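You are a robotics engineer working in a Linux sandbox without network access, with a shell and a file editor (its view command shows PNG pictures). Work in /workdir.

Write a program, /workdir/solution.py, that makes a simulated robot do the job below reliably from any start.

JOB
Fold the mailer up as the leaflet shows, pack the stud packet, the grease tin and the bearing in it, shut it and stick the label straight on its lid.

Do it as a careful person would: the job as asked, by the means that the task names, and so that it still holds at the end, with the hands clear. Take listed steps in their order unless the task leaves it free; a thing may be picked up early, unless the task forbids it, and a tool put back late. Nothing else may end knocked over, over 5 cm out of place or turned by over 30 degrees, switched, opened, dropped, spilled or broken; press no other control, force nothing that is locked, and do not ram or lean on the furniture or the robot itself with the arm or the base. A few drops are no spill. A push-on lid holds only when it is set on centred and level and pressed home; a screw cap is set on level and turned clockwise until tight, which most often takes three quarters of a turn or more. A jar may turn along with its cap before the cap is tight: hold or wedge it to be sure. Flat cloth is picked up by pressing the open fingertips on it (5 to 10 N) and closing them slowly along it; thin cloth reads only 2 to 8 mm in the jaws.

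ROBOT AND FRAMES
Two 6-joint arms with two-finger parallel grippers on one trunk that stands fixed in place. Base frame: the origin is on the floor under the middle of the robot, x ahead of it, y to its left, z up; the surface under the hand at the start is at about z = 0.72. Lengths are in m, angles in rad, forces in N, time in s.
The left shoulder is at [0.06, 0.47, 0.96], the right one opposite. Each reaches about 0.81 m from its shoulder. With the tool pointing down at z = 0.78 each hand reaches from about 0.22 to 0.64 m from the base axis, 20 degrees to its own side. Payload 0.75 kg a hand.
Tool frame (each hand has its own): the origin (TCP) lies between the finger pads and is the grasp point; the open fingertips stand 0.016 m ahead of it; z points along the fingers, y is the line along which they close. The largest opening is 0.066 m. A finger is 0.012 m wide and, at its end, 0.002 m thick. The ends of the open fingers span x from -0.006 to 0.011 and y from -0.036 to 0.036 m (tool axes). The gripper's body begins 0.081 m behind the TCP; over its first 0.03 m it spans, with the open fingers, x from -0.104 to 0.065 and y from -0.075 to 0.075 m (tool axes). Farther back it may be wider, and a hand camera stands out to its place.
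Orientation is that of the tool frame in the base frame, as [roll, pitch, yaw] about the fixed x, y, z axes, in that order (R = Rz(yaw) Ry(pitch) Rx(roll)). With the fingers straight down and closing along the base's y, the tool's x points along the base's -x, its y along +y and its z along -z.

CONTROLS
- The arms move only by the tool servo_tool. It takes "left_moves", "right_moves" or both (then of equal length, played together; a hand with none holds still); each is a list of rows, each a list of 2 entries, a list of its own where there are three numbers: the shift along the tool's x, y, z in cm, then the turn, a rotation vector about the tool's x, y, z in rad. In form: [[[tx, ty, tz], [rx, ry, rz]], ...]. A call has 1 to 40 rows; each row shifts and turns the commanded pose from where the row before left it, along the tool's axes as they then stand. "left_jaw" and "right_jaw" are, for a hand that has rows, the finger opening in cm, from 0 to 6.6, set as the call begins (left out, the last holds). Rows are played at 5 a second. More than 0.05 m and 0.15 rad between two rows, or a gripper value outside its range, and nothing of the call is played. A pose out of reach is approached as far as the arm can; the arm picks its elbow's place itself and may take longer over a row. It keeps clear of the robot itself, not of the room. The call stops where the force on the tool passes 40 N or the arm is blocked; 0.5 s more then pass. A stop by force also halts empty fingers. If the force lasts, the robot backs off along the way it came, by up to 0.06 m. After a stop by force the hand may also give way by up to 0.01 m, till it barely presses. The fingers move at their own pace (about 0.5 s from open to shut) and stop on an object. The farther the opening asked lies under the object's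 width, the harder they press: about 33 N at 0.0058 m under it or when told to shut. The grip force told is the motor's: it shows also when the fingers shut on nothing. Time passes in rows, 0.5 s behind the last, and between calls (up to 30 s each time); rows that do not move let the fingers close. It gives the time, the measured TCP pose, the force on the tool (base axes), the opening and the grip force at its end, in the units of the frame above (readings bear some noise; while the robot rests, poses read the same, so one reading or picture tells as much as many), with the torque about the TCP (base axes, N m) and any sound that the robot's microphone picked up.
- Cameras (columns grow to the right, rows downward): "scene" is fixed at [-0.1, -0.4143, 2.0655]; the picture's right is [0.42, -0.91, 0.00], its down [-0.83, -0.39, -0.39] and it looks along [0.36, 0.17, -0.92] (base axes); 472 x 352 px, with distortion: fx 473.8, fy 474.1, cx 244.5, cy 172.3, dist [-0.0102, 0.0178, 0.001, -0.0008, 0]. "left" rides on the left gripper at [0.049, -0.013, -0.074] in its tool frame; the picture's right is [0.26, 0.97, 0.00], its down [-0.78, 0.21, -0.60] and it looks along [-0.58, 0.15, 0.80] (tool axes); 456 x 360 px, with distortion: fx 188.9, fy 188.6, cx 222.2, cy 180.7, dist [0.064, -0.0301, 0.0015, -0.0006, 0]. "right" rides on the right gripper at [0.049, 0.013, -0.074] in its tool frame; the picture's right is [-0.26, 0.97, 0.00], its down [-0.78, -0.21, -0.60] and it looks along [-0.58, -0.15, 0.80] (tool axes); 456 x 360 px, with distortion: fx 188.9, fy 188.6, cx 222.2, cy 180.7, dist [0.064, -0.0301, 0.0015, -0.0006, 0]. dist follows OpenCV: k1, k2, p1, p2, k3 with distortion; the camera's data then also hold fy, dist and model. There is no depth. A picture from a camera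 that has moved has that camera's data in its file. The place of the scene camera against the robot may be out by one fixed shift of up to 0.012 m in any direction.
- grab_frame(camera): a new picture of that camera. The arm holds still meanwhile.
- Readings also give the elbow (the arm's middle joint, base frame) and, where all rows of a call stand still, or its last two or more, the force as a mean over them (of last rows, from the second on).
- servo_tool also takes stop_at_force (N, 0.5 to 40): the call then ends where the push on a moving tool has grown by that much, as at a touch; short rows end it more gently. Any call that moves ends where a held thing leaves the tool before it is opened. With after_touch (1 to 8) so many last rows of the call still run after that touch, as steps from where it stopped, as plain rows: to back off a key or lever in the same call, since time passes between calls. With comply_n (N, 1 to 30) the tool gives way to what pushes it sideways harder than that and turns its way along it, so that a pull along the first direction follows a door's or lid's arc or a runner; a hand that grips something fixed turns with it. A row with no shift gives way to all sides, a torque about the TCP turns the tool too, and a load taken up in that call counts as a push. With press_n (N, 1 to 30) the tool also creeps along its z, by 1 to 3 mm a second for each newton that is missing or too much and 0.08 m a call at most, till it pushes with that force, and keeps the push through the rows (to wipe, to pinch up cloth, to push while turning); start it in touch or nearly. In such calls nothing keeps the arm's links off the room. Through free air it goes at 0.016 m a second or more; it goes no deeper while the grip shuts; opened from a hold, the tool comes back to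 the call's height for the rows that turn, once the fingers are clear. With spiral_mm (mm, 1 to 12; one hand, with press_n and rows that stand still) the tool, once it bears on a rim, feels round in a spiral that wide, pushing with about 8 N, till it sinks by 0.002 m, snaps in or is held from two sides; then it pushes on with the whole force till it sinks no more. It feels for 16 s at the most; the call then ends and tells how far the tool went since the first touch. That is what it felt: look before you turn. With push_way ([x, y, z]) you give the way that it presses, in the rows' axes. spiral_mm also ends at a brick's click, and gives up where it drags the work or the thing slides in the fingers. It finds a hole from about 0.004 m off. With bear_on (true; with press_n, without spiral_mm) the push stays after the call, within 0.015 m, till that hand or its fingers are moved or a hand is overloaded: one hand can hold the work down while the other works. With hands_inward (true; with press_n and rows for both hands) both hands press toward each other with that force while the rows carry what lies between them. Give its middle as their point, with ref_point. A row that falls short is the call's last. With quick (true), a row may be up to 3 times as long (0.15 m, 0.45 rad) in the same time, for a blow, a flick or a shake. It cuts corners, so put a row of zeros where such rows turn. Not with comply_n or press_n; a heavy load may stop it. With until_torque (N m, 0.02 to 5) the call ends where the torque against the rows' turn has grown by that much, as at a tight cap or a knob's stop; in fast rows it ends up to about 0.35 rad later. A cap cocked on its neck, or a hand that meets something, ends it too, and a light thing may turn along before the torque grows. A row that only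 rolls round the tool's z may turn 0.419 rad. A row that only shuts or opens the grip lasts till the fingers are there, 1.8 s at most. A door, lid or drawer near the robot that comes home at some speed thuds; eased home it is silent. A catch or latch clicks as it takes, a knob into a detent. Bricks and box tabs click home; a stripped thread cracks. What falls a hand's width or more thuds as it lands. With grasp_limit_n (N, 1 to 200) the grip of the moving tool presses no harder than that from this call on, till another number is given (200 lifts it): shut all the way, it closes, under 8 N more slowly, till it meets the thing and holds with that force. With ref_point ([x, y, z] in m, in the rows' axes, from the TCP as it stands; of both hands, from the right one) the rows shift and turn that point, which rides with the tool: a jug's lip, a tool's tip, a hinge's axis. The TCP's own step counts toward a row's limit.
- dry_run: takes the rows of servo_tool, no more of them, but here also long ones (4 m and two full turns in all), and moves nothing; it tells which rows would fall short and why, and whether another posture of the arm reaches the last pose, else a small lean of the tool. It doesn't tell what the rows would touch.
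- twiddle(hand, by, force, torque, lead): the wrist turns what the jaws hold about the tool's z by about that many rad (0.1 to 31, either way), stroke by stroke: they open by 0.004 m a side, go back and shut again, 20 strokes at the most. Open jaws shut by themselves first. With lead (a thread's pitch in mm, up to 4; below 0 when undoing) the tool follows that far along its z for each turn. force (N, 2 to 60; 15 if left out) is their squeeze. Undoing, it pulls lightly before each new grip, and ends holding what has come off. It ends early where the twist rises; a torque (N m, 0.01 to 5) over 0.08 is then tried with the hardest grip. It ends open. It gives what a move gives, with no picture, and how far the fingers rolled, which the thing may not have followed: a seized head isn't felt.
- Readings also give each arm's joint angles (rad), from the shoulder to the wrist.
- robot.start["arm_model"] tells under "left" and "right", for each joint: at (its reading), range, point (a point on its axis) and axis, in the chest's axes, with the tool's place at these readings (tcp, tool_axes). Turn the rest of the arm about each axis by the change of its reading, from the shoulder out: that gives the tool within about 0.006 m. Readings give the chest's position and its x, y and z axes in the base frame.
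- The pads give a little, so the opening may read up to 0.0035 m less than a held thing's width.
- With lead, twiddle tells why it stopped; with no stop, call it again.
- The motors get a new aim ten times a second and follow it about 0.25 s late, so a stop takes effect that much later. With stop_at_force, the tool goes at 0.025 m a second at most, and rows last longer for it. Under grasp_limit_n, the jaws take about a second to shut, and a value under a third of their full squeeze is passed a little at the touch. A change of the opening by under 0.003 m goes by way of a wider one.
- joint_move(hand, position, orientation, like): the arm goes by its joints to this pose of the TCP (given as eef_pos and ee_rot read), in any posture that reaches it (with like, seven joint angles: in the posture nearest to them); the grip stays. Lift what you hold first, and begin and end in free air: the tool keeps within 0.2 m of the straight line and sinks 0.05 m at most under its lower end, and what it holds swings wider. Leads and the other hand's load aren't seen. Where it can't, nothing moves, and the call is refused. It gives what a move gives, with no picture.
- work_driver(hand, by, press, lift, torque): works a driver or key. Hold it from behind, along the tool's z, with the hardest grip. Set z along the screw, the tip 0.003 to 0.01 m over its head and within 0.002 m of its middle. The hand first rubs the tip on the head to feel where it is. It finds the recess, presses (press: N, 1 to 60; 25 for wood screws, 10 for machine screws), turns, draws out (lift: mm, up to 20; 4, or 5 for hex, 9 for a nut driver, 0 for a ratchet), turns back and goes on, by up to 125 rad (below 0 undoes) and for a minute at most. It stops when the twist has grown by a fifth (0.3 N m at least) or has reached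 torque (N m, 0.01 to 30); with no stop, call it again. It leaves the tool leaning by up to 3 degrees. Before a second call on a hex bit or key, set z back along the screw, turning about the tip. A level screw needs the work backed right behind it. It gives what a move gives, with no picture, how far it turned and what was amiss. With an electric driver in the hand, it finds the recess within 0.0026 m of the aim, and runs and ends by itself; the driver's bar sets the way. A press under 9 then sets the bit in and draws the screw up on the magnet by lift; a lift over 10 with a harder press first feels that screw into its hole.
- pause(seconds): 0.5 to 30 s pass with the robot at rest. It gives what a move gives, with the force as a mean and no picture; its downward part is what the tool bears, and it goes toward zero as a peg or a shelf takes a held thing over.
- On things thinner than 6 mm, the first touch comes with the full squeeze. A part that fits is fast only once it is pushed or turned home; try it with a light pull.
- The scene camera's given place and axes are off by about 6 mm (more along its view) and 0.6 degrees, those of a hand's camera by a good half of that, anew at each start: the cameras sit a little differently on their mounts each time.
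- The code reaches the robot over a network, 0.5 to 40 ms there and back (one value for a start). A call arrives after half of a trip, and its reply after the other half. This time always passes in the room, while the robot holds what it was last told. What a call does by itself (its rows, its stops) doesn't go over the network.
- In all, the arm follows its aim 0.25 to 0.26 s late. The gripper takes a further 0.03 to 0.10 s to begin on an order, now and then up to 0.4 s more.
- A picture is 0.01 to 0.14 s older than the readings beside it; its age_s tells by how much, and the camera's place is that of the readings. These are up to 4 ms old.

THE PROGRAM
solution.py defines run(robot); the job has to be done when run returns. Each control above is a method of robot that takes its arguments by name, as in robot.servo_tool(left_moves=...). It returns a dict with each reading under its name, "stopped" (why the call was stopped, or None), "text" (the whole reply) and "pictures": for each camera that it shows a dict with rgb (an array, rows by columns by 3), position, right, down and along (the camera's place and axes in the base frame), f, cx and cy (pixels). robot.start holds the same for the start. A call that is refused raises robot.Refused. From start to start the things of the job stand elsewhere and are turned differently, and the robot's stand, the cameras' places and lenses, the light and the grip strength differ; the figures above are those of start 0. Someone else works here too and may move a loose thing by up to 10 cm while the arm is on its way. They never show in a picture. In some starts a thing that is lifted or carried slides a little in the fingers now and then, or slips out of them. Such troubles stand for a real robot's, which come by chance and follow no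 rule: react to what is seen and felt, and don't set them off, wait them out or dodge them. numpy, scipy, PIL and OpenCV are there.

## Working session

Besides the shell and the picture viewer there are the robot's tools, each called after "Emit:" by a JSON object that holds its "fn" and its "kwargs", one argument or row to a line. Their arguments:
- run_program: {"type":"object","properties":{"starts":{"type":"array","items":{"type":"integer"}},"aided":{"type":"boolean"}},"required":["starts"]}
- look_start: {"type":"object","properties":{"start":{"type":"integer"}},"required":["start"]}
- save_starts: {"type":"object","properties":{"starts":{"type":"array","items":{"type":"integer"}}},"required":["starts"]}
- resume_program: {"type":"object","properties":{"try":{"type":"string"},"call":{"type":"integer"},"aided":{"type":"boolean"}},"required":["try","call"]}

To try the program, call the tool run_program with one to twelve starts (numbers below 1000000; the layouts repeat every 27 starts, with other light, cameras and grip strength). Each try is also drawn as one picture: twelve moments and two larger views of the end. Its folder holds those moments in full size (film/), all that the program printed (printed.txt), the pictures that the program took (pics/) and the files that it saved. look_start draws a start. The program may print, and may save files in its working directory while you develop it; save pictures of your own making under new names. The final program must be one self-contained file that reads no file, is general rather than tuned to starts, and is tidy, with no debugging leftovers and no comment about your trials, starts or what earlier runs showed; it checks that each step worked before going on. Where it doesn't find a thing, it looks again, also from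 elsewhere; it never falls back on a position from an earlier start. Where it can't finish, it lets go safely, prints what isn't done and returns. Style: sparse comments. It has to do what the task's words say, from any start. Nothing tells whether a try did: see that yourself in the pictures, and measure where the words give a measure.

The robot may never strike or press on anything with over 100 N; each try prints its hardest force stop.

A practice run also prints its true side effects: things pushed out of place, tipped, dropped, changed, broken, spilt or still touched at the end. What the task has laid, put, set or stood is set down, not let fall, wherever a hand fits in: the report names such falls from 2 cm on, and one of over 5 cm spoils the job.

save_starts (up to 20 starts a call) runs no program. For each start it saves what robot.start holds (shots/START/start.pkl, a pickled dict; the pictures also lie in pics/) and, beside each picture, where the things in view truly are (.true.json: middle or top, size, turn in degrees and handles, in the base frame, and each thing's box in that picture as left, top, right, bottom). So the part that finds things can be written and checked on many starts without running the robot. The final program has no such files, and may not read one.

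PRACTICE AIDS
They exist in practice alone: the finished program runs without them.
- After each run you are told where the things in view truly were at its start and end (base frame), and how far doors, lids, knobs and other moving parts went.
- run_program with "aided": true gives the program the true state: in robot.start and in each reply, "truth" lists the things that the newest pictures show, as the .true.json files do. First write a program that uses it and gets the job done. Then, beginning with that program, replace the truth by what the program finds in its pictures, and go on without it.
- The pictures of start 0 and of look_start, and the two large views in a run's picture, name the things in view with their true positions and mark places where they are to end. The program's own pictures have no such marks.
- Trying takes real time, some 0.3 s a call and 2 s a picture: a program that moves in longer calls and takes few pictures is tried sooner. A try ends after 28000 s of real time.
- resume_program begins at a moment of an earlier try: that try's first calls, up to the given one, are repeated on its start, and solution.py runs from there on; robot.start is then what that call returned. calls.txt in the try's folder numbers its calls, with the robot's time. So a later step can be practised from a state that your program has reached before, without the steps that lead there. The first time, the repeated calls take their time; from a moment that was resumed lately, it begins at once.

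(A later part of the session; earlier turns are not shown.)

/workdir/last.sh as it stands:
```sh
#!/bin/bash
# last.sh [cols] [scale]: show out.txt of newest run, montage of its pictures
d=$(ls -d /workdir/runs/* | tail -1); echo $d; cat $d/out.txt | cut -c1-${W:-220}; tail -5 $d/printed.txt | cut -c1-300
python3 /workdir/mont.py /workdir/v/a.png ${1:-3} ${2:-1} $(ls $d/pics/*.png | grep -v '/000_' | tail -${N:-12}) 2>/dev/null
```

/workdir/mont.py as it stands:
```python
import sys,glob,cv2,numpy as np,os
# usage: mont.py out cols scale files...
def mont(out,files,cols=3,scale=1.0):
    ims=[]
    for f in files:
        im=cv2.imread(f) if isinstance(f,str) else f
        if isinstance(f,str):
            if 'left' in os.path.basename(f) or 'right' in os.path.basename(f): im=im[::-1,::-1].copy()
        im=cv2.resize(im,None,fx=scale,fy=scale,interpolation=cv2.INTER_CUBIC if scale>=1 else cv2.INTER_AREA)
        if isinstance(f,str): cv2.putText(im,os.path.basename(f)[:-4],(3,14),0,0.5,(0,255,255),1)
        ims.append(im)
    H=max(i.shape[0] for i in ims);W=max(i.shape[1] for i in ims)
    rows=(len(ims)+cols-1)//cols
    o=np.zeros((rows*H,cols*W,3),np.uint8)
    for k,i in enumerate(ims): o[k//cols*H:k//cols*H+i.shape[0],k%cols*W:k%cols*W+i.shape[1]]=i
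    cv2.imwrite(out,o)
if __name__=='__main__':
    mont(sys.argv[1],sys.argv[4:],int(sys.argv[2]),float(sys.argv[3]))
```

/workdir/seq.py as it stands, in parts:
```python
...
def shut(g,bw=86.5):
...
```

```bash
cd /workdir && cat src/a_core.py && cat dev0.py && cat seq.py
```

```text
"""Fold the mailer, pack it, shut it and label it.

Lengths are in mm and z counts from the table top. A hand's pose is
(x, y, z, lean_x, lean_y, spin): where its fingertips are, how far the fingers
lean from straight down toward x and y, and their turn about the vertical, in degrees.
"""
import cv2
import numpy as np
from scipy.ndimage import gaussian_filter1d, map_coordinates
from scipy.optimize import least_squares

TABLE = 720.0
TIP = np.array([2.5, 0.0, 16.0])
JOINTS = [0, 1, 3, 4, 5, 6]
FRICTION = np.array([5.0, 11.0, 7.5, 3.5, 3.0, 5.0]) / 1000
STIFFNESS = np.array([100, 250, 240, 50, 150, 40]) * 1000.0
DOWN = np.diag([-1.0, 1.0, -1.0])
# Spread of an arm's errors: joint zeros, base shift and tilt, link lengths, camera shift and turn.
SPREAD = np.r_[[0.015] * 3, [0.05] * 3, [5.0] * 3, [0.006] * 2, [3.0] * 2, [4.0] * 3, [0.006] * 3]


class Failed(Exception):
    pass


def turn(vector):
    return cv2.Rodrigues(np.asarray(vector, float))[0]


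def turn_of(rotation):
    skew = np.array([rotation[2, 1] - rotation[1, 2], rotation[0, 2] - rotation[2, 0], rotation[1, 0] - rotation[0, 1]])
    if np.trace(rotation) > 2.9999:
        return skew / 2
    return cv2.Rodrigues(np.ascontiguousarray(rotation))[0].ravel()


def frame(position=(0, 0, 0), rotation=np.eye(3)):
    result = np.eye(4)
    result[:3, :3], result[:3, 3] = rotation, position
    return result


def flat(x, y, yaw):
    return frame((x, y, 0), turn((0, 0, np.radians(yaw))))


def nudge(six):
    return frame(six[:3], turn(six[3:]))


def inverse(a):
    return frame(-a[:3, 3] @ a[:3, :3], a[:3, :3].T)


def carry(a, points):
    return np.asarray(points, float) @ a[:3, :3].T + a[:3, 3]


def heading(degrees):
    return np.array([np.cos(np.radians(degrees)), np.sin(np.radians(degrees))])


def bearing(vector):
    return np.degrees(np.arctan2(vector[1], vector[0]))


def wrap(degrees, period=360):
    return (degrees + period / 2) % period - period / 2


def pose_frame(pose):
    lean_x, lean_y, spin = np.radians(pose[3:6])
    return frame(pose[:3], turn((lean_y, -lean_x, 0)) @ turn((0, 0, spin)) @ DOWN)


def full(pose):
    return np.r_[pose, np.zeros(9 - len(pose))]


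def shifted(pose, *by):
    return full(pose) + full(by)


def pushing(pose, *force):
    return np.r_[pose[:6], force]


def frame_pose(a, near):
    """The pose of a fingertip frame, with the spin that lies nearest to near."""
    lean = a[:2, 2] * np.arccos(np.clip(-a[2, 2], -1, 1)) / max(np.hypot(*a[:2, 2]), 1e-9)
    spin = bearing(-turn((-lean[1], lean[0], 0)) @ a[:3, 0])
    return np.r_[a[:3, 3], np.degrees(lean), near + wrap(spin - near), 0, 0, 0]


def swing(point, axis, degrees):
    rotation = turn(np.asarray(axis) * np.radians(degrees))
    return frame(point - rotation @ point, rotation)


def swung(pose, point, axis, degrees):
    return frame_pose(swing(point, axis, degrees) @ pose_frame(pose), pose[5])


def placed(place, pose):
    """A pose given in the axes of a thing at place = (x, y, yaw), in the table's axes."""
    a, pose = flat(*place), full(pose)
    return np.r_[carry(a, pose[:3]), a[:2, :2] @ pose[3:5], pose[5] + place[2], a[:3, :3] @ pose[6:]]


def relative(place, pose):
    return placed((*inverse(flat(*place))[:2, 3], -place[2]), pose)


class Arm:
    """One arm's kinematics, its calibrated errors and what it was last told."""

    def __init__(self, name, start):
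        model = start["arm_model"][name]
        chest = np.array(start["chest position"]) * 1000 - (0, 0, TABLE)
        self.name = name
        self.side = -1 if name == "left" else 1
        self.zero = np.array(model["at"])[JOINTS]
        self.limits = np.array(model["range"])[JOINTS]
        self.points = np.array(model["point"])[JOINTS] * 1000 + chest
        axes = np.array(model["axis"])[JOINTS]
        self.axes = axes / np.linalg.norm(axes, axis=1)[:, None]
        u, _, v = np.linalg.svd(np.array(model["tool_axes"]).T)
        self.home = frame(np.array(model["tcp"]) * 1000 + chest, u @ v)
        self.errors = np.zeros(len(SPREAD))
        self.read(start)
        self.restart()

    def chain(self, q):
        a, points, axes = np.eye(4), [], []
        for point, axis, angle in zip(self.points, self.axes, q - self.zero):
            points.append(carry(a, point))
            axes.append(a[:3, :3] @ axis)
            rotation = turn(axis * angle)
            a = a @ frame(point - rotation @ point, rotation)
        return a @ self.home, np.array(points), np.array(axes)

    def tool(self, q, errors=None):
        """Where the tool truly is at these joint readings."""
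        e = self.errors if errors is None else errors
        a, p, _ = self.chain(q + e[:6])
        a[:3, 3] += (e[11] * (p[2] - p[1]) + e[12] * (p[4] - p[2])) / 300 - p[1]
        return frame(p[1] + e[6:9], turn((e[9], e[10], 0))) @ a

    def solve(self, goal, q, errors=None):
        q = q.copy()
        for _ in range(40):
            a = self.tool(q, errors)
            miss = np.r_[goal[:3, 3] - a[:3, 3], 300 * turn_of(goal[:3, :3] @ a[:3, :3].T)]
            if np.abs(miss).max() < 0.03:
                break
            _, points, axes = self.chain(q)
            jacobian = np.hstack([np.cross(axes, a[:3, 3] - points), 300 * axes])
            step = np.linalg.solve(jacobian @ jacobian.T + 20 * np.eye(6), jacobian @ miss)
            q = np.clip(q + step / max(1, np.abs(step).max() / 0.3), *self.limits.T)
        return q, np.abs(miss).max()

    def joints_for(self, pose, q):
        return self.solve(pose_frame(pose) @ frame(-TIP), q)

    def sag(self, q, push):
        """How far the joints yield to the arm's weight and to the hand's push."""
        a, p, axes = self.chain(q)
        wrist = np.cross(axes, p[4] - p)[:, 2]
        tool = np.cross(axes, a[:3, 3] - p)
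        return (wrist * (0, 25, 34, 0, 0, 0) + tool[:, 2] * (0, 16, 6, 20, 0, 0)) * 1e-6 + tool @ push / STIFFNESS

    def read(self, reply):
        roll, pitch, yaw = reply[self.name + "_ee_rot"]
        rotation = turn((0, 0, yaw)) @ turn((0, pitch, 0)) @ turn((roll, 0, 0))
        self.reading = frame(np.array(reply[self.name + "_eef_pos"]) * 1000 - (0, 0, TABLE), rotation)
        angles = np.array(reply[self.name + "_joint angles"])[JOINTS]
        self.q = self.solve(self.reading, angles, 0 * SPREAD)[0]
        self.force = np.array(reply[self.name + "_ft_force"])
        self.opening = reply[self.name + "_opening"] * 1000

    def restart(self):
        """Take the measured pose as the commanded one."""
        self.command = self.reading
        self.aim_q = self.q
        self.way = np.zeros(6)
        self.trim = np.zeros(6)
        self.aim = self.pose()

    def pose(self):
        return frame_pose(self.tool(self.q) @ frame(TIP), np.degrees(self.side * (self.q[0] - self.q[5])))

    def step_to(self, pose, q):
        """The step of the command that brings the soft joints to q, leading them by their sag and friction."""
        self.trim *= np.exp(-np.abs(q - self.aim_q) / 0.2)
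        self.way = np.clip(self.way + (q - self.aim_q) / 0.001, -1, 1)
        self.aim, self.aim_q = pose, q
        before = self.command
        self.command = self.chain(q + self.sag(q, pose[6:]) + FRICTION * self.way + self.trim)[0]
        return inverse(before) @ self.command


class Hands:
    """Moves both arms along paths of poses."""

    def __init__(self, robot):
        self.robot = robot
        self.left, self.right = self.arms = [Arm(name, robot.start) for name in ("left", "right")]
        self.reply = robot.start

    def call(self, control, **arguments):
        self.reply = getattr(self.robot, control)(**arguments)
        for arm in self.arms:
            arm.read(self.reply)
        return self.reply

    def plan(self, paths, pace):
        """Poses and joints row by row, in step for all the arms given."""
        plans = {arm: [(arm.aim, arm.aim_q)] for arm in paths}
        for leg in range(max(map(len, paths.values()))):
            ends = {arm: (plans[arm][-1][0], path[min(leg, len(path) - 1)]) for arm, path in paths.items()}
            count = max(max(np.linalg.norm((b - a)[:3]) / pace, np.linalg.norm((b - a)[3:6]) / 6.5, 1) for a, b in ends.values())
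            for arm, (a, b) in ends.items():
                for pose in np.linspace(a, b, int(np.ceil(count)) + 1)[1:]:
                    q, miss = arm.joints_for(pose, plans[arm][-1][1])
                    if miss > 2:
                        raise Failed(f"the {arm.name} hand can't reach {np.round(pose)}")
                    plans[arm].append((pose, q))
        return {arm: rows[1:] for arm, rows in plans.items()}

    def move(self, paths, pace=30, jaws=None, **options):
        """Follow the paths at pace mm a row. Tells whether a stop that was asked for ended it."""
        jaws = jaws or {}
        paths = {arm: [full(p) for p in ([path] if np.isscalar(path[0]) else path)] for arm, path in {**{a: a.aim for a in jaws}, **paths}.items()}
        plans = self.plan(paths, pace)
        options.update({arm.name + "_jaw": opening / 10 for arm, opening in jaws.items()})
        rows = {arm: [] for arm in plans}
        for targets in zip(*plans.values()):
            steps = [arm.step_to(*target) for arm, target in zip(plans, targets)]
            steps = [(step[:3, 3] / 10, turn_of(step[:3, :3])) for step in steps]
            parts = 1 + int(max(max(np.linalg.norm(t) / 4.9, np.linalg.norm(r) / 0.148) for t, r in steps))
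            for arm, (t, r) in zip(plans, steps):
                rows[arm] += [[(t @ turn(r * k / parts) / parts).tolist(), (r / parts).tolist()] for k in range(parts)]
        for first in range(0, max(map(len, rows.values())), 40):
            reply = self.call("servo_tool", **options, **{arm.name + "_moves": rows[arm][first:first + 40] for arm in rows})
            if reply["stopped"] or "short" in reply["text"]:
                for arm in plans:
                    arm.restart()
                if reply["stopped"] and "stop_at_force" in options:
                    return True
                raise Failed(reply["stopped"] or "a hand fell short of its aim")
        return False

    def settle(self, arm, within=0.8, tries=3):
        """Trim the command until the fingertips are at their aim."""
        for _ in range(tries):
            if np.linalg.norm((arm.pose() - arm.aim)[:3]) < within:
                break
            miss = arm.aim_q - arm.q
            wrong = np.abs(miss) > (0.001, 0.001, 0.0015, 0.003, 0.003, 0.01)
            arm.trim += miss * (wrong & (miss * arm.way > 0))
            arm.way = np.where(wrong, np.sign(miss), arm.way)
            self.move({arm: arm.aim})

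    def anchor(self, arm, pose):
        """Go to a pose by an absolute order, so that the commanded pose is known."""
        q = self.plan({arm: [full(pose)]}, 60)[arm][-1][1]
        goal = arm.chain(q)[0]
        angles = [np.arctan2(goal[2, 1], goal[2, 2]), -np.arcsin(goal[2, 0]), np.arctan2(goal[1, 0], goal[0, 0])]
        self.call("joint_move", hand=arm.name, position=((goal[:3, 3] + (0, 0, TABLE)) / 1000).tolist(),
                  orientation=[float(a) for a in angles], like=np.insert(q, 2, 0).tolist())
        arm.restart()
        if not self.reply["stopped"]:
            arm.command, arm.aim, arm.aim_q = goal, full(pose), q
import sys,pickle,re,os,glob; sys.path.insert(0,'/workdir/src')
from a_core import *
np.set_printoptions(suppress=True,precision=1,linewidth=200)
def f(v,d=0): return '('+' '.join(f'{x:z.{d}f}' for x in v)+')'
KEEP=('command','aim','aim_q','way','trim')
class Dev(Hands):
    def __init__(s,robot,st):
        sys.stdout=open('out.txt','w',buffering=1); s.st=st
        if 'arm_model' not in robot.start: robot.start['arm_model']=pickle.load(open(f'/workdir/shots/{st}/start.pkl','rb'))['arm_model']
        super().__init__(robot); s.n=0; s.quiet=False; s.fine=0; s.T={}; s.shown={}
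        cal=pickle.load(open('/workdir/calx.pkl','rb'))
        for a in s.arms: a.errors=cal[st,a.name]; a.restart()
        if robot.start['time']>0.5:
            num=lambda k:np.array([float(x) for x in os.path.basename(k).split('_')[1:]]); me=num(s.key(robot.start))
            k=min(glob.glob(f'/workdir/states/{st}_*'),key=lambda k:(round(np.abs(num(k)-me).sum(),1),-os.path.getmtime(k)))
            A,s.box,s.tb,s.T,s.n=pickle.load(open(k,'rb')); print('resumed at',s.n,f(num(k)-me,1))
            for a,d in zip(s.arms,A): a.__dict__.update(d)
        else: s.box=np.zeros(3); s.ang(robot.start); s.box=s.tb
    def key(s,r): return f"/workdir/states/{s.st}_"+'_'.join(f"{x*1e3:.1f}" for x in [*r['left_eef_pos'],*r['right_eef_pos'],r['time']/1e3])
    def call(s,control,**k):
        r=super().call(control,**k); s.n+=1; an=s.ang(r,not s.quiet)
        extra={a:b for a,b in r.items() if not a.startswith(('left_','right_','chest','text','time','truth','pictures','stopped','left joints','right joints','stops so'))}
        if not s.quiet or extra or r['stopped']:
            print(f"#{s.n}",*[f"{a.name[0].upper()}{f(relative(s.box,a.aim)[:3])} e{f((relative(s.box,a.pose())-relative(s.box,a.aim))[:5 if s.fine else 3],s.fine)} F{f(a.force@flat(*s.box)[:3,:3])}"+(f" o{a.opening:.0f}" if .5<a.opening<65 else '') for a in s.arms if a.name+'_moves' in k],an,r['stopped'] or '',extra or '')
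        pickle.dump(([{k:getattr(a,k) for k in KEEP} for a in s.arms],s.box,s.tb,s.T,s.n),open(s.key(r),'wb'))
        return r
    def ang(s,r,show=True):
        T={t['name']:t for t in r.get('truth',[])}; m=T.get('mailer'); s.T.update(T); o=[]
        if m:
            s.tb=np.array([m['centre'][0]*1000,m['centre'][1]*1000,m['yaw']]); d=relative(s.box,np.r_[s.tb[:2],0,0,0,s.tb[2]])[[0,1,5]]
            if np.abs(d).max()>1.5 or m['tilt']: o.append('M'+f(d)+('t%d'%m['tilt'] if m['tilt'] else ''))
        else: o.append('M?')
        for n,t in sorted(T.items()):
            if show and 'now' in t and abs(t['now']-s.shown.get(n,0))>1.5: s.shown[n]=t['now']; o.append(''.join(w[0] for w in n.split()[1:])+f"={t['now']:.0f}")
        return ' '.join(o)
    def pic(s,c):
        r=s.robot.grab_frame(camera=c); s.n+=1; print('  pic',s.n,c,s.ang(r)); return r['pictures'][c]
    def sync(s): s.box=s.tb
    def go(s,L=None,R=None,pace=30,jl=None,jr=None,**k):
        return s.move({a:[placed(s.box,p) for p in ([P] if np.isscalar(P[0]) else P)] for a,P in ((s.left,L),(s.right,R)) if P is not None},pace,{a:j for a,j in ((s.left,jl),(s.right,jr)) if j is not None},**k)
    def one(s,a,P=None,pace=30,jaw=None,**k):
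        return s.go(P,None,pace,jaw,None,**k) if a is s.left else s.go(None,P,pace,None,jaw,**k)
    def pinch(s,a,edge,az,spin,tilt=0,top=30,gap=4,grip=8,press=15,leave=True):
        n=np.r_[heading(az),0]; ax=np.cross(n,(0,0,1)); piv=np.r_[edge,3]+n*(gap-66)
        p0=np.r_[piv+n*33,0,0,spin]; p0=swung(p0,piv,n,tilt); p0[2]+=5*abs(np.sin(np.radians(tilt)))
        P=lambda phi,dz,F=0:shifted(swung(p0,piv+n*gap/2,ax,phi),0,0,dz+max(0,-3-66*np.sin(np.radians(phi))),0,0,0,0,0,-F)
        def tips():
            T=pose_frame(relative(s.box,a.pose())); y=T[:3,1]*np.sign(T[:3,1]@n); return np.array([T[2,3]-33*y[2],T[2,3]+33*y[2]])
        q=s.quiet; s.quiet=True
        s.one(a,[P(0,60),P(0,7)],jaw=66)
        s.one(a,[P(2,0),P(2,0,10)],3); zi=tips()[0]
        s.one(a,[P(-7,0,10)],3); zo=tips()[1]; z0=np.array([zi,zo]); l=np.degrees((zo+.3-zi)/66); print('  touch',f(z0,1),round(l,1))
        for i in range(3):
            s.one(a,P(l,0,press),3); h=tips()-z0; print('   ',round(l,1),f(h,1)); d=h[1]-h[0]
            if 0<d<1: break
            l+=np.degrees((.4-d)/66)
        s.quiet=False; s.fine=1; s.one(a,jaw=50,grasp_limit_n=grip); s.fine=0; assert a.opening>54
        s.one(a,[P(x,-1,press) for x in np.linspace(0,top,8)],3)
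        s.quiet=True; s.one(a,P(top,0,3),jaw=66,grasp_limit_n=200); s.quiet=False; s.one(a,[P(top,30),P(0,60)],15); s.quiet=q
def arc(h,az,r,angles,O,dz=0):
    n=heading(az); O=np.array(O,float); O=np.linspace(O[0],O[-1],len(angles)) if O.ndim>1 else [O]*len(angles); r=np.linspace(np.ravel(r)[0],np.ravel(r)[-1],len(angles))
    return [np.r_[np.array(h[:2])+n*q*np.cos(np.radians(a)),1.5+q*np.sin(np.radians(a))+dz,o] for a,o,q in zip(angles,O,r)]
def guarded(fn):
    def run(robot):
        import traceback
        try: fn(robot)
        except Exception as e: print('EXC',repr(e),[(f.name,f.lineno) for f in traceback.extract_tb(e.__traceback__)])
    return run
from dev0 import *
U,V,Z=np.eye(3)
def mir(P):
    return full(P)*(-1,1,1,-1,1,-1,-1,1,1)+full((0,0,0,0,0,180)) if np.isscalar(P[0]) else [mir(p) for p in P]
def low(pose,opening):
    pose=np.array(pose,float); y=pose_frame(pose)[:3,1]; y=y*np.sign(y[2]); pose[:3]+=y*opening/2; return pose
def up(p,dz): return shifted(p,0,0,dz)
def dn(p,F,Fu=0,Fv=0): return pushing(p,Fu,Fv,-F)
def drag(g,a,at,to):
    g.quiet=True; g.one(a,[up(at,70),up(at,9)],jaw=66); g.one(a,[at,dn(at,8)],4)
    g.box=np.array(to,float); g.one(a,dn(at,8),10); g.quiet=False; g.one(a,[at,up(at,70)],15); g.sync()
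def hold(g,a,at,press=12,jaw=0):
    g.quiet=True; g.one(a,[up(at,70),up(at,9)],jaw=jaw); g.quiet=False; g.one(a,[at,dn(at,press/2),dn(at,press)],4)
def farc(h,az,angles,rs,O,M):
    out=[]
    for a in angles:
        r=np.interp(a,*rs); F=np.interp(a,*M)/r; t=np.radians(a)
        out.append(pushing(arc(h,az,r,[a],O(a))[0],*(-heading(az)*F*np.sin(t)),F*np.cos(t)))
    return out
def prep(g):
    L,R=g.arms
    g.anchor(L,(300,250,200,0,0,0)); g.anchor(R,(300,-300,200,0,0,0)); g.quiet=True
    for n,to in (('bearing',(565,290)),('grease tin',(520,335))):
        p=np.array(g.T[n]['centre'][:2])*1000
        g.move({L:[(*p,60,0,0,0),(*p,5,0,0,0)]},20,{L:66}); g.move({},jaws={L:0})
        g.move({L:[(*p,50,0,0,0),(*to,50,0,0,90),(*to,6,0,0,90)]},20); g.move({},jaws={L:66}); g.move({L:[(*to,60,0,0,90)]})
    g.move({L:(380,330,150,0,0,0)}); g.pic('scene')
    drag(g,R,(80,0,3,0,0,180),(408,78,-90))
def pinches(g):
    L,R=g.arms
    g.pinch(L,(-30,-111.5),-90,0,gap=2.5,grip=11,press=20,tilt=15,top=35); g.sync()
    g.pinch(L,(-128,168),180,90,grip=8,press=15,tilt=-25,top=32); g.sync()
def G(w,t): return swung(swung(np.array([110,176,1.5,-90,0,-90]),np.array([77,0,1.5]),-V,w),np.array([0,51.5,1.5]),U,t)
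BP=[]
for t in np.arange(0,176,5):
    p=G(40-70*t/170,t); p[5]=BP[-1][5]+wrap(p[5]-BP[-1][5]) if BP else p[5]; BP.append(p)
FAR=(185,0,4,-20,0,0)
HF=(30,42,4,-40,0,90)
def front(g,w=0):
    L,R=g.arms; H=HF; O=lambda a:(15,np.interp(a,(0,60),(3,20)),0); u=-20
    g.go([(u,-118,50,*O(0)),(u,-118,10,*O(0))],jl=w); g.go((u,-117,3,*O(0)),pace=4)
    def pin(a,N,M,dz=0):
        t=np.radians(a); return low(pushing(arc((u,-51.5),-90,62,[a],O(a),dz)[0],0,N*np.cos(t)+M*np.sin(t),M*np.cos(t)-N*np.sin(t)),w)
    both=lambda P,pace=8:g.go(P,[dn(H,22,0,-p[7]*.7) for p in P],pace=pace)
    both([pin(14,10,0,-12),pin(30,10,7,-12),pin(45,6,7,-12),pin(60,3,7,-12)]); g.fine=0
    A=lambda a,M=((10,39),(380,380)):[low(p,w) for p in farc((u,-51.5),-90,a,((35,45,75,165),(60,47,45,45)),O,M)]
    both(A((75,90,105,120,135))); front_end(g)
def front_end(g):
    O=lambda a:(15,20,0); u=-20; g.call('pause',seconds=10)
    g.go(farc((u,-51.5),-90,(125,110,90,60),((0,1),(45,45)),O,((75,135),(0,380)))+[(u,-80,110,*O(90))],dn(HF,15),pace=15)
H1=(65,8,4,-45,0,90)
def back1(g):
    L,R=g.arms; P=BP; pass
    hold(g,R,H1,15); g.sync(); g.quiet=True
    g.go(mir([(134,150,100,-50,0,90),(134,150,100,-50,0,-90),low((134,176,10,-50,0,-90),24)]),jl=24)
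    g.go(mir([low((134,176,3.5,-50,0,-90),24),low((120,176,3.5,-50,0,-90),24),P[0]]),pace=5); g.quiet=False
    g.go(jl=0,grasp_limit_n=12); g.pic('scene')
    g.go(mir(P[1:20])); g.go(mir(P[18:7:-1]))
def back2(g):
    L,R=g.arms; P=BP
    g.go(R=[(70,8,15,-45,0,90),(150,8,60,-45,0,90)],pace=15); hold(g,R,FAR,22,66); g.sync(); g.pic('scene')
    g.go(mir(P[9:25])); g.go(mir(P[25:30])); g.call('pause',seconds=10)
    g.go(mir(P[28:14:-1])); g.go(jl=40,grasp_limit_n=200); g.go(mir(shifted(P[15],50))); g.pic('scene'); g.call('pause',seconds=.5)
def tow(g,a,to,u=-30,ang=83):
    p=arc((u,-51.5),-90,44,[ang],(0,0,0))[0]; p[3]=-15*a.side; p[5]=0 if a is g.left else 180
    g.quiet=True; g.one(a,[up(p,60),p],15,jaw=30); g.one(a,jaw=0,grasp_limit_n=200); g.box=np.array(to,float); g.one(a,up(p,1),12); g.one(a,jaw=30); g.quiet=False; g.one(a,up(p,70)); g.sync()
HB=(-45,0,4,40,0,0)
def sides(g,s): return (g.right,g.left,lambda p:p) if s>0 else (g.left,g.right,mir)
def ear(g,s,e,wall,top=160):
    a,b,M=sides(g,s); t=np.radians(wall); w=np.array([0,e*np.cos(t),np.sin(t)]); inw=np.array([0,-e*np.sin(t),np.cos(t)])
    def P(x,r=36,off=6,F=0):
        c,sn=np.cos(np.radians(x)),np.sin(np.radians(x)); d=U*c+inw*sn; n=inw*c-U*sn
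        p=np.array([85,e*51.5,1.5])+w*22+d*r-n*off; yaw=-e*np.interp(x,(60,160),(0,18))
        return np.r_[p,-58*heading(yaw),90+yaw,n*F]
    g.quiet=True; g.one(a,M([up(P(0,70,18),10),P(0,36,16)]),20,jaw=0); g.quiet=False
    g.one(a,M([P(0)]+[P(x,F=3) for x in np.linspace(15,90,6)]),8)
    g.one(a,M([P(x,F=3) for x in np.linspace(105,top,5)]),8); g.call('pause',seconds=2)
    g.one(a,M([P(top-20,F=2),P(top-45,F=1),P(90,off=10),P(70,off=20),up(P(70,off=60),10)]),15)
def side(g,s):
    a,b,M=sides(g,s); v=-22
    g.pinch(a,(215*s,v),90-90*s,M(full((0,0,0,0,0,270)))[5],gap=3.5,grip=9,press=15,top=35,tilt=0)
def side2(g,s):
    a,b,M=sides(g,s); v=-15
    def far(u,z,lean,Fu=0,Fz=0,w=66):
        p=np.array([u,v,z,-lean,np.interp(u,(120,200),(13,0)),270,Fu,0,Fz],float); y=pose_frame(p)[:3,1]; p[:3]+=y*np.sign(y[0])*w/2; return p
    def A(x,r,dz,F,N=5):
        c,sn=heading(x); return far(88.2+r*c,1.5+r*sn+dz,np.interp(x,(6,30),(0,8)),-F*sn-N*c,F*c-N*sn)
    g.quiet=True; g.one(a,M([far(224,40,0),far(224,10,0)]),jaw=66); g.one(a,M(far(222,3,0)),4); g.quiet=False
    g.one(a,M([A(6,128,-11,0),A(12,128,-11,2),A(20,126,-11,2),A(35,124,-11,2),A(50,124,-11,2,3),A(65,124,-11,2,1),A(80,123,-11,2,0),far(84,112,8,-3,0),far(66,108,8,-3,-1)]),8)
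    for p in ([far(84,80,8,-3,-1),far(77,76,8,-9,-8),far(72,68,4,-5,-14)],far(70,58,0,3,-12),far(70,45,0,8,-5),far(72,28,0,7,-2)): g.one(a,M(p),5)
    g.one(a,M((88,v,28,0,13,270)),8,jaw=32); g.one(a,M((82,v,28,0,13,270)),8,jaw=0)
    g.one(a,M((82,v,28,-10,13,270))); g.one(a,M((85,v,28,5,13,270,0,0,-5)))
def onears(g):
    O=(55,0,0); g.go([(-150,0,100,55,0,90),(-150,0,100,*O),(-70,3,75,*O)],jl=66); g.go([(-70,3,60,*O),(-70,3,60,*O,0,0,-14)],pace=5)
    for w,z in ((52,56),(38,52),(26,48)): g.go((-70,0,z,*O,0,0,-18),jl=w)
FW=(-30,-53,38,35,0,0)
def gripfront(g,s):
    a,b,M=sides(g,s); g.quiet=True
    g.one(b,M([shifted(FW,-50,0,70),FW]),15,jaw=30); g.one(b,jaw=0); g.quiet=False; g.one(b,M(dn(FW,12)))
def offfront(g,s):
    a,b,M=sides(g,s); g.quiet=True; g.one(b,M(FW)); g.one(b,jaw=30); g.quiet=False; g.one(b,M(shifted(FW,-70,0,70)))
def tuck(g,bw=86.5):
    c,sn=heading(bw); h=np.array([0,51.5+161.2*c,1.5+161.2*sn]); p=full((40,h[1]+36*c,h[2]+36,-85,0,0)); P=[p]
    for t in range(10,141,10):
        q=swung(p,h,U,t); q[5]=P[-1][5]+wrap(q[5]-P[-1][5]); P.append(q)
    g.go(R=[shifted(p,100),p],pace=15,jr=40); g.go(jr=0)
    g.go(R=P[1:]); g.go(R=P[13:7:-1]); g.go(jr=24); g.go(R=shifted(P[8],100),pace=15)
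    def T(x,F): c,sn=heading(x); return np.r_[45,h[1]-38*sn+33+2*c,h[2]+38*c+8*sn,-30,0,180,0,-F*c,-F*sn]
    g.go(R=[(140,50,220,-30,0,90),(45,50,220,-30,0,180),T(75,0)],jr=66); g.go(R=[T(x,7) for x in (90,105,120,135)],pace=8)
    g.go(R=(45,h[1]-4,h[2]-28,-30,0,180),jr=0); g.call('pause',seconds=8); g.go(jr=66); g.go(R=[(45,50,220,-30,0,180),(170,50,220,-30,0,180),(170,110,170,-30,0,90),(170,110,150,-70,0,90)])
def both(g,P,pace=30,jaw=None,**k): g.go(mir(P) if P is not None else None,P,pace,jaw,jaw,**k)
def wings1(g,bw=86.5):
    v=51.5+118*np.cos(np.radians(bw)); W=lambda w,d=33,z=102:full((*(np.array([77,v])+d*heading(-w)),z,*(-np.interp(w,(50,80),(26,38))*heading(-w)),180-w))
    both(g,[W(0,75,150),W(0)],15,jaw=40); both(g,None,jaw=0)
    both(g,[W(w) for w in range(10,51,10)]); both(g,[W(w) for w in range(60,91,10)]); g.call('pause',seconds=3)
    both(g,[W(w) for w in (80,70,60,50)]); both(g,None,jaw=24); both(g,[W(50,75,140),W(0,90,140)],15)
def wings2(g,bw=86.5):
    v=51.5+118*np.cos(np.radians(bw))
    def P(x,F=0,du=0):
        r=np.interp(x,(45,90),(30,36)); c,sn=heading(x); return np.r_[77+r*c+2+du,v+33-r*sn,116,-62,0,180,-F,0,0]
    both(g,[P(50,du=45),P(50,du=10)],20,jaw=66)
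    both(g,[P(50),P(60,F=5),P(75,F=5),P(90,F=5)],6); both(g,[P(x,F=6) for x in (105,120,135)],6)
    both(g,(50,v-3,116,-62,0,180),jaw=0); both(g,P(110),jaw=66); both(g,P(90,du=70),15)
def shut(g,bw=86.5):
    h=np.array([0,51.5+61*np.cos(np.radians(bw)),62.4])
    def S(l,s=82,off=4,F=0,N=0): c,sn=heading(l); return np.r_[h+(5,-s*sn+off*c,s*c+off*sn),-45,-15,90,0,-F*c+N*sn,-F*sn-N*c]
    g.go(R=[(150,30,200,-45,-15,90),S(-3,125,-22),S(-3,105,-22)],jr=0); g.go(R=[S(-3,97,-22,0,5),S(0,97,-22,0,10)],pace=5)
    g.go(R=[S(l,97,-22,1.5,10) for l in (10,20,30)],pace=8); g.go(R=[S(l,97,-22,2,8) for l in (40,48)],pace=8)
    g.go(R=[S(35,99,-22,0,3),S(20,104,-22),S(20,125,-15),S(10,120,10),S(12)],pace=15); g.pic('scene')
    for ls in ((20,30,40),(50,58),(64,),(70,),(80,),(90,)): g.go(R=[S(l,F=np.interp(l,(20,35),(0,4)),N=np.interp(l,(20,35,70),(0,4,0))) for l in ls],pace=8)
    g.go(R=S(90,F=12)); g.go(R=[S(90),S(90,off=15)],pace=4); g.go(R=S(90,off=90))
```

Emit:
{"fn": "resume_program", "kwargs": {
  "try": "044_start2",
  "call": 200,
  "aided": true
}}

```text
start 2: the program ran to its end; ended at 484 s after 34 calls; force stops 0; side effects: none; picture: runs/045_start2/film.png
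truly, at the start (base frame, m): mailer middle [0.304, -0.015, 0.721], turned -96.0 degrees; stud packet middle [0.252, 0.296, 0.728], turned -146.0 degrees; mailer inside top [0.308, -0.015, 0.723], turned -96.0 degrees; grease tin middle [0.475, 0.259, 0.728], turned -122.0 degrees; bearing middle [0.42, 0.137, 0.728], turned 145.0 degrees; label middle [0.411, -0.496, 0.795], turned -84.0 degrees; mailer right back ear middle [0.373, -0.131, 0.721], turned to 0.0 degrees (shut 90.0, open 0.0); mailer right lid wing middle [0.455, -0.131, 0.721], turned to 0.0 degrees (shut 90.0, open 0.0); mailer right wall top middle [0.288, -0.167, 0.721], turned to -0.0 degrees (shut 90.0, open 0.0); mailer right inner wall middle [0.284, -0.2, 0.721], turned to -0.0 degrees (shut 90.0, open 0.0); mailer right outer wall middle [0.291, -0.133, 0.721], turned to -0.0 degrees (shut 90.0, open 0.0); mailer back wall middle [0.386, -0.024, 0.721], turned to -0.0 degrees (shut 90.0, open 0.0); mailer left inner wall middle [0.324, 0.17, 0.721], turned to -0.0 degrees (shut 90.0, open 0.0); mailer lid middle [0.466, -0.032, 0.721], turned to -0.0 degrees (shut 90.0, open 0.0); mailer left wall top middle [0.321, 0.137, 0.721], turned to -0.0 degrees (shut 90.0, open 0.0); mailer right front ear middle [0.213, -0.113, 0.721], turned to -0.0 degrees (shut 90.0, open 0.0)
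truly, at the end (base frame, m): mailer middle [0.305, 0.063, 0.721], turned -77.0 degrees; stud packet middle [0.252, 0.257, 0.728], turned -160.0 degrees; mailer inside top [0.309, 0.064, 0.723], turned -77.0 degrees; bearing middle [0.57, 0.287, 0.728], turned -125.0 degrees; label middle [0.411, -0.496, 0.795], turned -84.0 degrees; mailer tuck flap middle [0.34, 0.071, 0.876], turned to 103.5 degrees (shut 90.0, open 0.0); mailer left lid wing middle [0.33, 0.165, 0.833], turned to 39.1 degrees (shut 90.0, open 0.0); mailer lid middle [0.364, 0.076, 0.832], turned to 4.7 degrees (shut 90.0, open 0.0); mailer right wall top middle [0.323, -0.02, 0.783], turned to 87.2 degrees (shut 90.0, open 0.0); mailer front wall middle [0.254, 0.052, 0.752], turned to 88.5 degrees (shut 90.0, open 0.0); mailer left back ear middle [0.318, 0.153, 0.753], turned to 89.4 degrees (shut 90.0, open 0.0); mailer left wall top middle [0.286, 0.146, 0.783], turned to 86.0 degrees (shut 90.0, open 0.0); mailer right front ear middle [0.294, -0.027, 0.751], turned to 89.4 degrees (shut 90.0, open 0.0); mailer right inner wall middle [0.322, -0.016, 0.753], turned to 92.1 degrees (shut 90.0, open 0.0); mailer right outer wall middle [0.324, -0.023, 0.752], turned to 89.5 degrees (shut 90.0, open 0.0); mailer left outer wall middle [0.285, 0.149, 0.752], turned to 89.5 degrees (shut 90.0, open 0.0)
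truly, parts that move: mailer right back ear turns from 90 (shut) to 0 (open) degrees: 0 at the start, 0 to 89.4 on the way, 89.4 at the end; mailer right lid wing turns from 90 (shut) to 0 (open) degrees: 0 at the start, -5.2 to 55.2 on the way, 41.7 at the end; mailer right wall top turns from 90 (shut) to 0 (open) degrees: -0 at the start, -0 to 87.2 on the way, 87.2 at the end; mailer right inner wall turns from 90 (shut) to 0 (open) degrees: -0 at the start, -0 to 92.1 on the way, 92.1 at the end; mailer right outer wall turns from 90 (shut) to 0 (open) degrees: -0 at the start, -0 to 89.5 on the way, 89.5 at the end; mailer back wall turns from 90 (shut) to 0 (open) degrees: -0 at the start, -0 to 86.9 on the way, 83 at the end; mailer left inner wall turns from 90 (shut) to 0 (open) degrees: -0 at the start, -0 to 93.3 on the way, 93.3 at the end; mailer lid turns from 90 (shut) to 0 (open) degrees: -0 at the start, -0.7 to 17.6 on the way, 4.7 at the end
```

```bash
cd /workdir && N=3 ./last.sh 3 1
```

```text
/workdir/runs/045_start2
resumed at 200 (0.1 0.0 0.0 0.1 -0.2 -0.1 0.0)
  pic 201 right lbe=89 liw=93 llw=-2 low=90 lwt=86 rbe=89 riw=92 rlw=-5 row=90 rwt=87
  pic 202 scene 
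#203 L(-110 59 102) e(2 -1 -1) F(-2 -2 1) o40 R(110 59 102) e(1 1 1) F(3 -3 1) o40   
#204 L(-110 59 102) e(3 0 0) F(-2 -2 1) o2 R(110 59 102) e(0 2 0) F(6 -4 2) o2 M(1 2 1) rlw=0  
#205 L(-98 33 102) e(1 -1 0) F(0 1 0) o2 R(98 33 102) e(0 0 1) F(4 -3 1) o2 M(1 1 1)t1 llw=48 rlw=50  
#206 L(-77 26 102) e(-25 21 0) F(-28 1 7) o16 R(77 26 102) e(24 26 0) F(31 -3 1) o14 M(2 15 3)t4 rlw=55  
#207 M(2 15 3)t4  
#208 L(-98 33 102) e(-2 3 2) F(-5 -4 3) o2 R(98 33 102) e(5 7 2) F(3 0 -4) o2 M(3 7 2)t3 rlw=53  
#209 L(-98 33 102) e(-1 3 1) F(-1 -2 0) o24 R(98 33 102) e(4 6 3) F(2 0 -2) o24 M(3 9 2) llw=39 rlw=42  
#210 L(-167 59 140) e(3 -1 -1) F(0 -3 0) o24 R(167 59 140) e(1 0 2) F(3 -4 0) o24 M(3 5 0)  
#211 L(-109 68 116) e(1 -2 -2) F(-1 -3 2) R(109 68 116) e(0 0 0) F(2 -4 2) M(2 -1 0)  
#212 L(-79 56 116) e(3 -1 0) F(-8 -2 2) R(79 56 116) e(-1 0 3) F(9 -3 5) M(1 -38 0)t1 tf=97  
#213 L(-54 66 116) e(8 -6 1) F(-2 -4 1) R(54 66 116) e(-7 -7 4) F(2 -4 1) M(-11 -50 7) bw=87  
#214 L(-50 56 116) e(0 -1 -3) F(1 4 -3) R(50 56 116) e(1 1 -2) F(-3 4 -4) M(-11 -50 7)  
#215 L(-67 58 116) e(-1 -2 -4) F(2 3 -2) R(67 58 116) e(1 2 0) F(-4 4 -3) M(-11 -50 7)  
#216 L(-149 56 116) e(0 -2 -3) F(1 3 -3) R(149 56 116) e(0 1 -1) F(-1 3 -4) M(-11 -50 7)  
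  pic 217 scene M(-11 -50 7)
#218 R(5 39 168) e(-2 1 1) F(0 1 1)   
#219 R(5 33 159) e(4 -1 -12) F(-2 4 0) M(0 1 0)t11 fw=88 tf=116  
#220 R(5 -12 135) e(10 7 -15) F(-4 5 -1) M(2 1 1) tf=132  
#221 R(5 -32 111) e(10 12 -8) F(0 0 2) M(1 6 3) tf=116  
#222 R(5 42 143) e(1 1 4) F(0 1 2) M(0 11 5)t9  
  pic 223 scene M(0 11 5)t9
#224 R(5 6 128) e(3 -4 -10) F(-3 5 -1) M(-2 12 5) l=2 tf=129  
#225 R(5 -12 109) e(3 -4 -8) F(2 -3 1) M(-1 13 6) tf=114  
#226 R(5 -17 102) e(3 -3 -5) F(0 1 2) M(-1 13 6) tf=112  
#227 R(5 -20 94) e(2 -3 -5) F(0 2 1) M(-1 13 6) tf=110  
#228 R(5 -25 81) e(3 -2 -6) F(-1 1 2) M(-1 13 6) tf=104  
#229 R(5 -27 66) e(0 3 4) F(1 0 10) M(-2 14 6)t5 lfe=89 l=8  
#230 R(5 -27 66) e(2 3 0) F(0 -2 15) M(-2 14 6)t5 bw=83 l=18  
#231 R(5 -27 77) e(2 1 -1) F(-3 4 -3) M(-4 13 6) l=5  
#232 R(5 -27 152) e(0 1 0) F(0 1 -3) M(-4 13 6)  
  pic 233 left M(-4 13 6)
  pic 234 scene M(-4 13 6)
```

View /workdir/runs/045_start2/film.png

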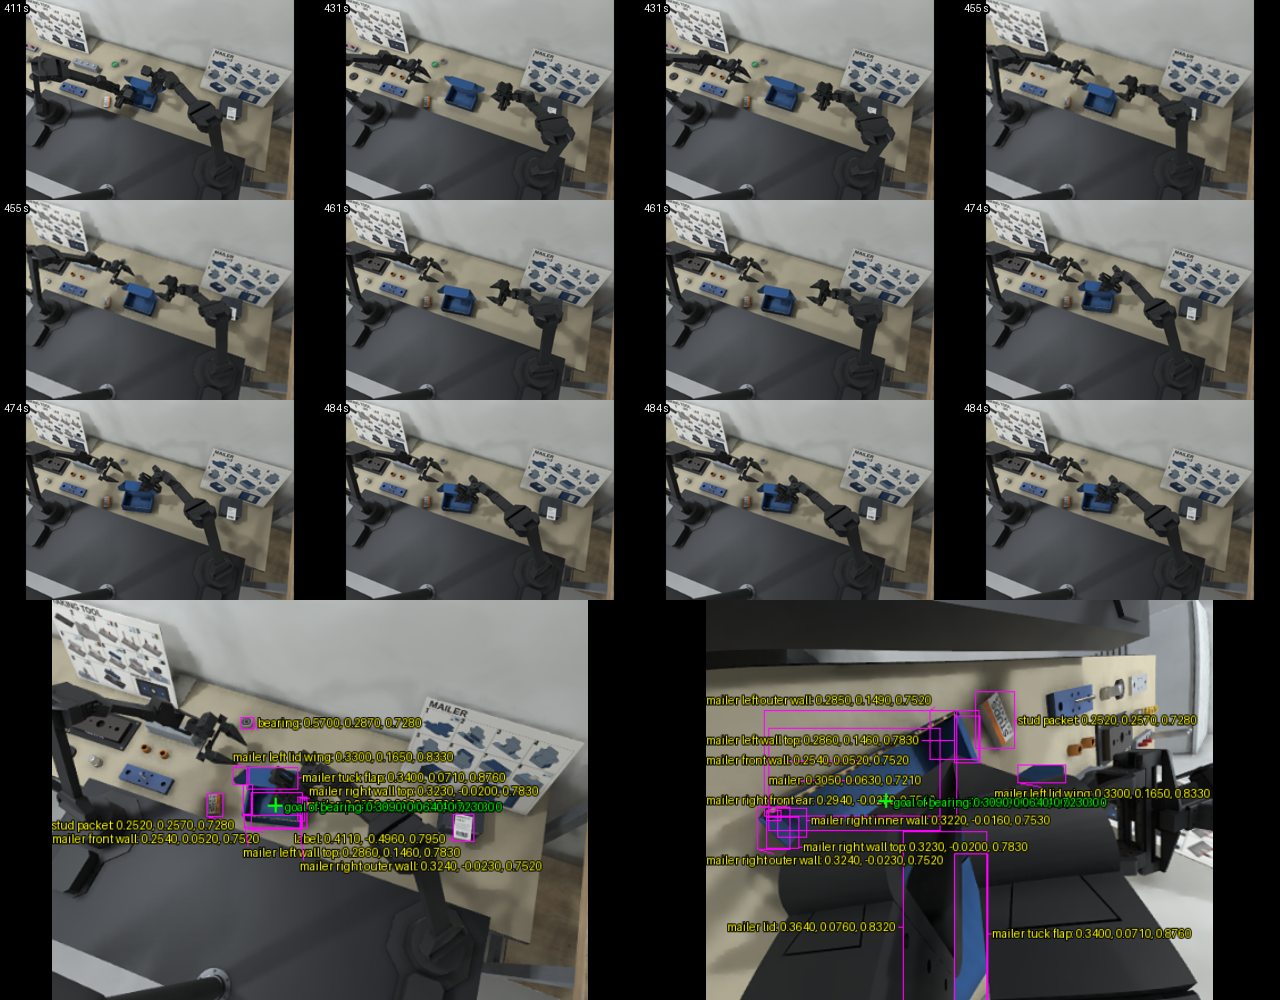

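View /workdir/v/a.png

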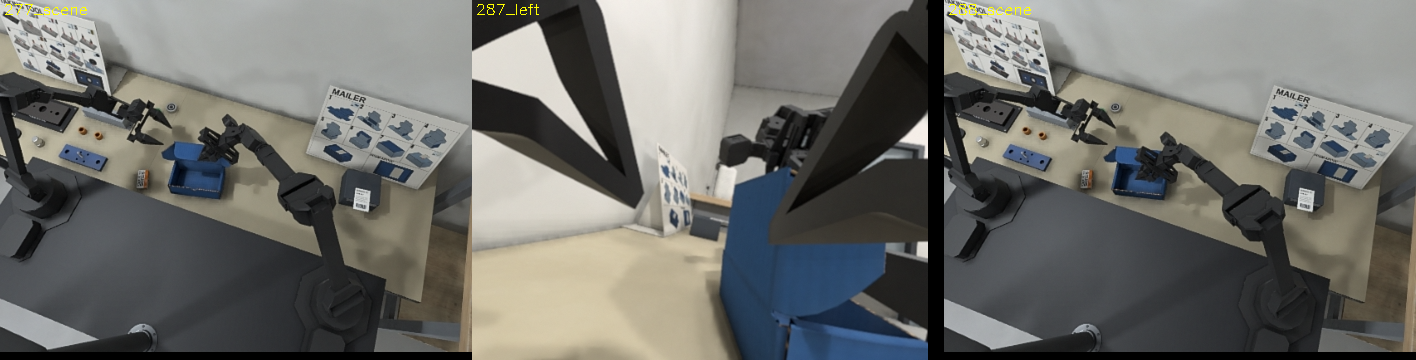

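```bash
cd /workdir && ls runs/045_start2 runs/045_start2/film
```

```text
runs/045_start2:
calls.txt
film
film.png
out.txt
pics
printed.txt
solution.py

runs/045_start2/film:
00_411s.png
01_431s.png
02_431s.png
03_455s.png
04_455s.png
05_461s.png
06_461s.png
07_474s.png
08_474s.png
09_484s.png
10_484s.png
11_484s.png
```

```bash
cd /workdir
cat runs/042_start2/solution.py; head -12 runs/042_start2/out.txt; cat runs/043_start2/solution.py; head -24 runs/043_start2/out.txt; cat mk.sh fake.py last.sh
```

```text
import sys; sys.path.insert(0,'/workdir')
from seq import *
@guarded
def run(robot):
    g=Dev(robot,2); L,R=g.arms
    g.pic("right"); g.pic("scene"); g.sync(); g.go([(-150,-40,130,20,0,-90),(-150,-53,130,45,0,0)],[(220,0,150,-20,0,270),(220,0,150,-20,0,90),(180,63,198,-85,0,90),(180,63,198,-85,0,0)]); gripfront(g,1); tuck(g); g.go(R=[(170,110,150,-70,0,0)]); wing(g,1); g.pic("scene")
resumed at 170 (0.1 0.0 -0.1 0.3 0.0 0.0 0.0)
  pic 171 right M(2 -1 0) lfe=89 liw=93 llw=-2 low=90 lwt=86 rbe=89 riw=92 rlw=3 row=90 rwt=87
  pic 172 scene M(2 -1 0)
#173 L(-150 -53 130) e(1 -2 -4) F(1 1 1) o30 R(180 63 198) e(13 -16 -16) F(0 -3 2) o30 fw=87 lbe=89  
#174 L(-150 -53 130) e(0 -2 -4) F(0 0 1) o30 R(180 63 198) e(2 1 -3) F(1 2 -1) o30   
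#177 L(-45 -53 32) e(8 3 6) F(0 0 21) o3 M(-8 7 7) bw=86 fw=91 liw=84 lwt=95  
#178 R(40 64 198) e(1 1 1) F(3 -4 2) o40 M(-7 6 6)t1  
#179 R(40 64 198) e(0 3 1) F(5 -3 3) o2 M(-7 6 6)t1 l=4  
#180 R(40 40 191) e(3 5 0) F(4 1 2) o2 M(-7 6 6) tf=38  
#181 R(40 26 171) e(4 6 -1) F(4 0 2) o2 M(-7 6 6) tf=79  
#182 R(40 29 146) e(4 6 -1) F(5 -4 2) o2 M(-7 6 6)t1 tf=118  
#183 R(40 47 129) e(3 2 -1) F(5 -3 3) o2 M(-7 6 6)t1 l=7 rlw=-18 tf=156  
import sys; sys.path.insert(0,'/workdir')
from seq import *
@guarded
def run(robot):
    g=Dev(robot,2); L,R=g.arms
    g.pic("right"); g.pic("scene"); g.sync(); gripfront(g,1); g.sync(); tuck(g); g.go(R=[(170,110,150,-70,0,0)]); g.sync(); wing(g,1); g.pic("scene"); offfront(g,1); g.go(mir([(170,0,150,-30,0,180),(170,110,170,-30,0,90),(170,110,150,-70,0,90),(170,110,150,-70,0,0)]),[(170,0,150,-70,0,90),(170,-53,150,-35,0,90),(150,-53,130,-35,0,180)]); gripfront(g,-1); g.pic("scene"); g.sync(); wing(g,-1); g.pic("scene")
resumed at 174 (0.1 -0.1 -0.3 0.2 -0.3 -0.1 0.0)
  pic 175 right fw=87 liw=93 llw=-2 low=90 lwt=86 rlw=3 row=90 rwt=87
  pic 176 scene riw=92
#179 L(-30 -53 38) e(2 1 -2) F(-3 -1 13) o2 M(1 2 0) bw=86  
#180 R(40 64 198) e(1 1 0) F(4 -3 2) o40   
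#181 R(40 64 198) e(0 2 0) F(4 -4 3) o2 tf=4  
#182 R(40 37 136) e(-1 -3 -3) F(3 -4 3) o2 M(-1 2 1) bw=84 l=7 rlw=-18 tf=137  
#183 R(40 26 171) e(0 -1 -3) F(-6 3 1) o2 l=4 rlw=-5 tf=82  
#184 R(40 26 171) e(1 -1 -4) F(-4 2 -3) o23 l=1 tf=75  
#185 R(140 26 171) e(1 1 -2) F(-2 2 -4) o23   
#186 R(45 58 180) e(0 1 2) F(0 0 4)   
#187 R(45 66 141) e(6 7 -3) F(3 -5 2) l=-4 tf=133  
#188 R(45 57 134) e(2 4 5) F(-1 4 3) o5 l=6 tf=172  
#189 M(-1 2 1)  
#190 R(45 57 134) e(0 1 5) F(0 -1 0) M(-1 2 1) l=2 tf=125  
#191 R(170 110 150) e(1 1 0) F(0 1 2)   
#192 R(170 110 150) e(1 2 -2) F(-1 5 -3)   
#193 R(115 114 118) e(0 1 0) F(2 -4 2)   
#194 R(97 59 118) e(4 4 -1) F(2 6 -2) M(0 0 0)t3 bw=91 fw=91 l=5 rlw=24 tf=99  
#195 R(52 63 118) e(8 16 3) F(6 -3 2) M(0 0 0)t3 tf=94  
#196 R(50 56 118) e(7 13 -1) F(0 5 -3) o41 M(1 -1 -1)t3 rlw=22  
#197 M(1 -1 -1)t2 l=2 rlw=10  
#198 R(50 56 118) e(8 13 0) F(2 4 0) M(4 -6 -3)t4 l=10 rlw=20 tf=89  
#199 R(140 56 118) e(3 2 -1) F(-2 4 -3) M(5 -7 -4)t2 l=2 rlw=10  
#!/bin/bash
# mk.sh call 'code'
printf "import sys; sys.path.insert(0,'/workdir')\nfrom seq import *\n@guarded\ndef run(robot):\n    g=Dev(robot,2); L,R=g.arms\n    $2\n" > /workdir/solution.py
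python3 /workdir/fake.py 2 $1
"""dry run of solution.py on an ideal robot: checks reach and row limits. usage: fake.py start [statefile-run call]"""
import sys,pickle,os,glob,numpy as np; sys.path.insert(0,'/workdir'); sys.path.insert(0,'/workdir/src')
import dev0; from dev0 import *
st=int(sys.argv[1]); N=int(sys.argv[2]) if len(sys.argv)>2 else 0; out=sys.stdout
class R: start=pickle.load(open(f'/workdir/shots/{st}/start.pkl','rb'))
import json; R.start['truth']=sum([ (lambda d:d if isinstance(d,list) else d['things'])(json.load(open(x))) for x in glob.glob(f'/workdir/shots/{st}/pics/*.true.json')],[])
os.chdir('/tmp'); init=Dev.__init__
def ini(s,robot,st):
    init(s,robot,st); sys.stdout=out
    for x in sorted(glob.glob(f'/workdir/states/{st}_*'),key=os.path.getmtime)[::-1] if N else []:
        A,box,tb,T,n=pickle.load(open(x,'rb'))
        if n==N:
            s.box,s.tb,s.T,s.n=box,tb,T,n
            for a,d in zip(s.arms,A): a.__dict__.update(d); a.q=a.aim_q
            break
def call(s,control,**k):
    s.n+=1
    for a in s.arms:
        for t,r in k.get(a.name+'_moves',[]):
            if np.linalg.norm(t)>5 or np.linalg.norm(r)>.15: print('row too long',s.n,t,r)
        if a.name+'_moves' in k:
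            a.q=a.aim_q
            if os.environ.get('Q'): print(s.n,a.name,f(a.aim),f(np.degrees(a.q)))
    s.reply={'stopped':None,'text':''}; return s.reply
row=Arm.step_to
def row_to(a,p,q):
    if np.abs(q-a.aim_q).max()>.35: print('joint jump',a.name,f(a.aim),f(np.degrees(q)),f(np.degrees(q-a.aim_q)))
    return row(a,p,q)
Arm.step_to=row_to
def pic(s,c): s.n+=1
Dev.__init__,Dev.call,Dev.pic,Dev.sync=ini,call,pic,lambda s:None
import runpy; runpy.run_path('/workdir/solution.py')['run'](R); print('dry ok')
#!/bin/bash
# last.sh [cols] [scale]: show out.txt of newest run, montage of its pictures
d=$(ls -d /workdir/runs/* | tail -1); echo $d; cat $d/out.txt | cut -c1-${W:-220}; tail -5 $d/printed.txt | cut -c1-300
python3 /workdir/mont.py /workdir/v/a.png ${1:-3} ${2:-1} $(ls $d/pics/*.png | grep -v '/000_' | tail -${N:-12}) 2>/dev/null
```

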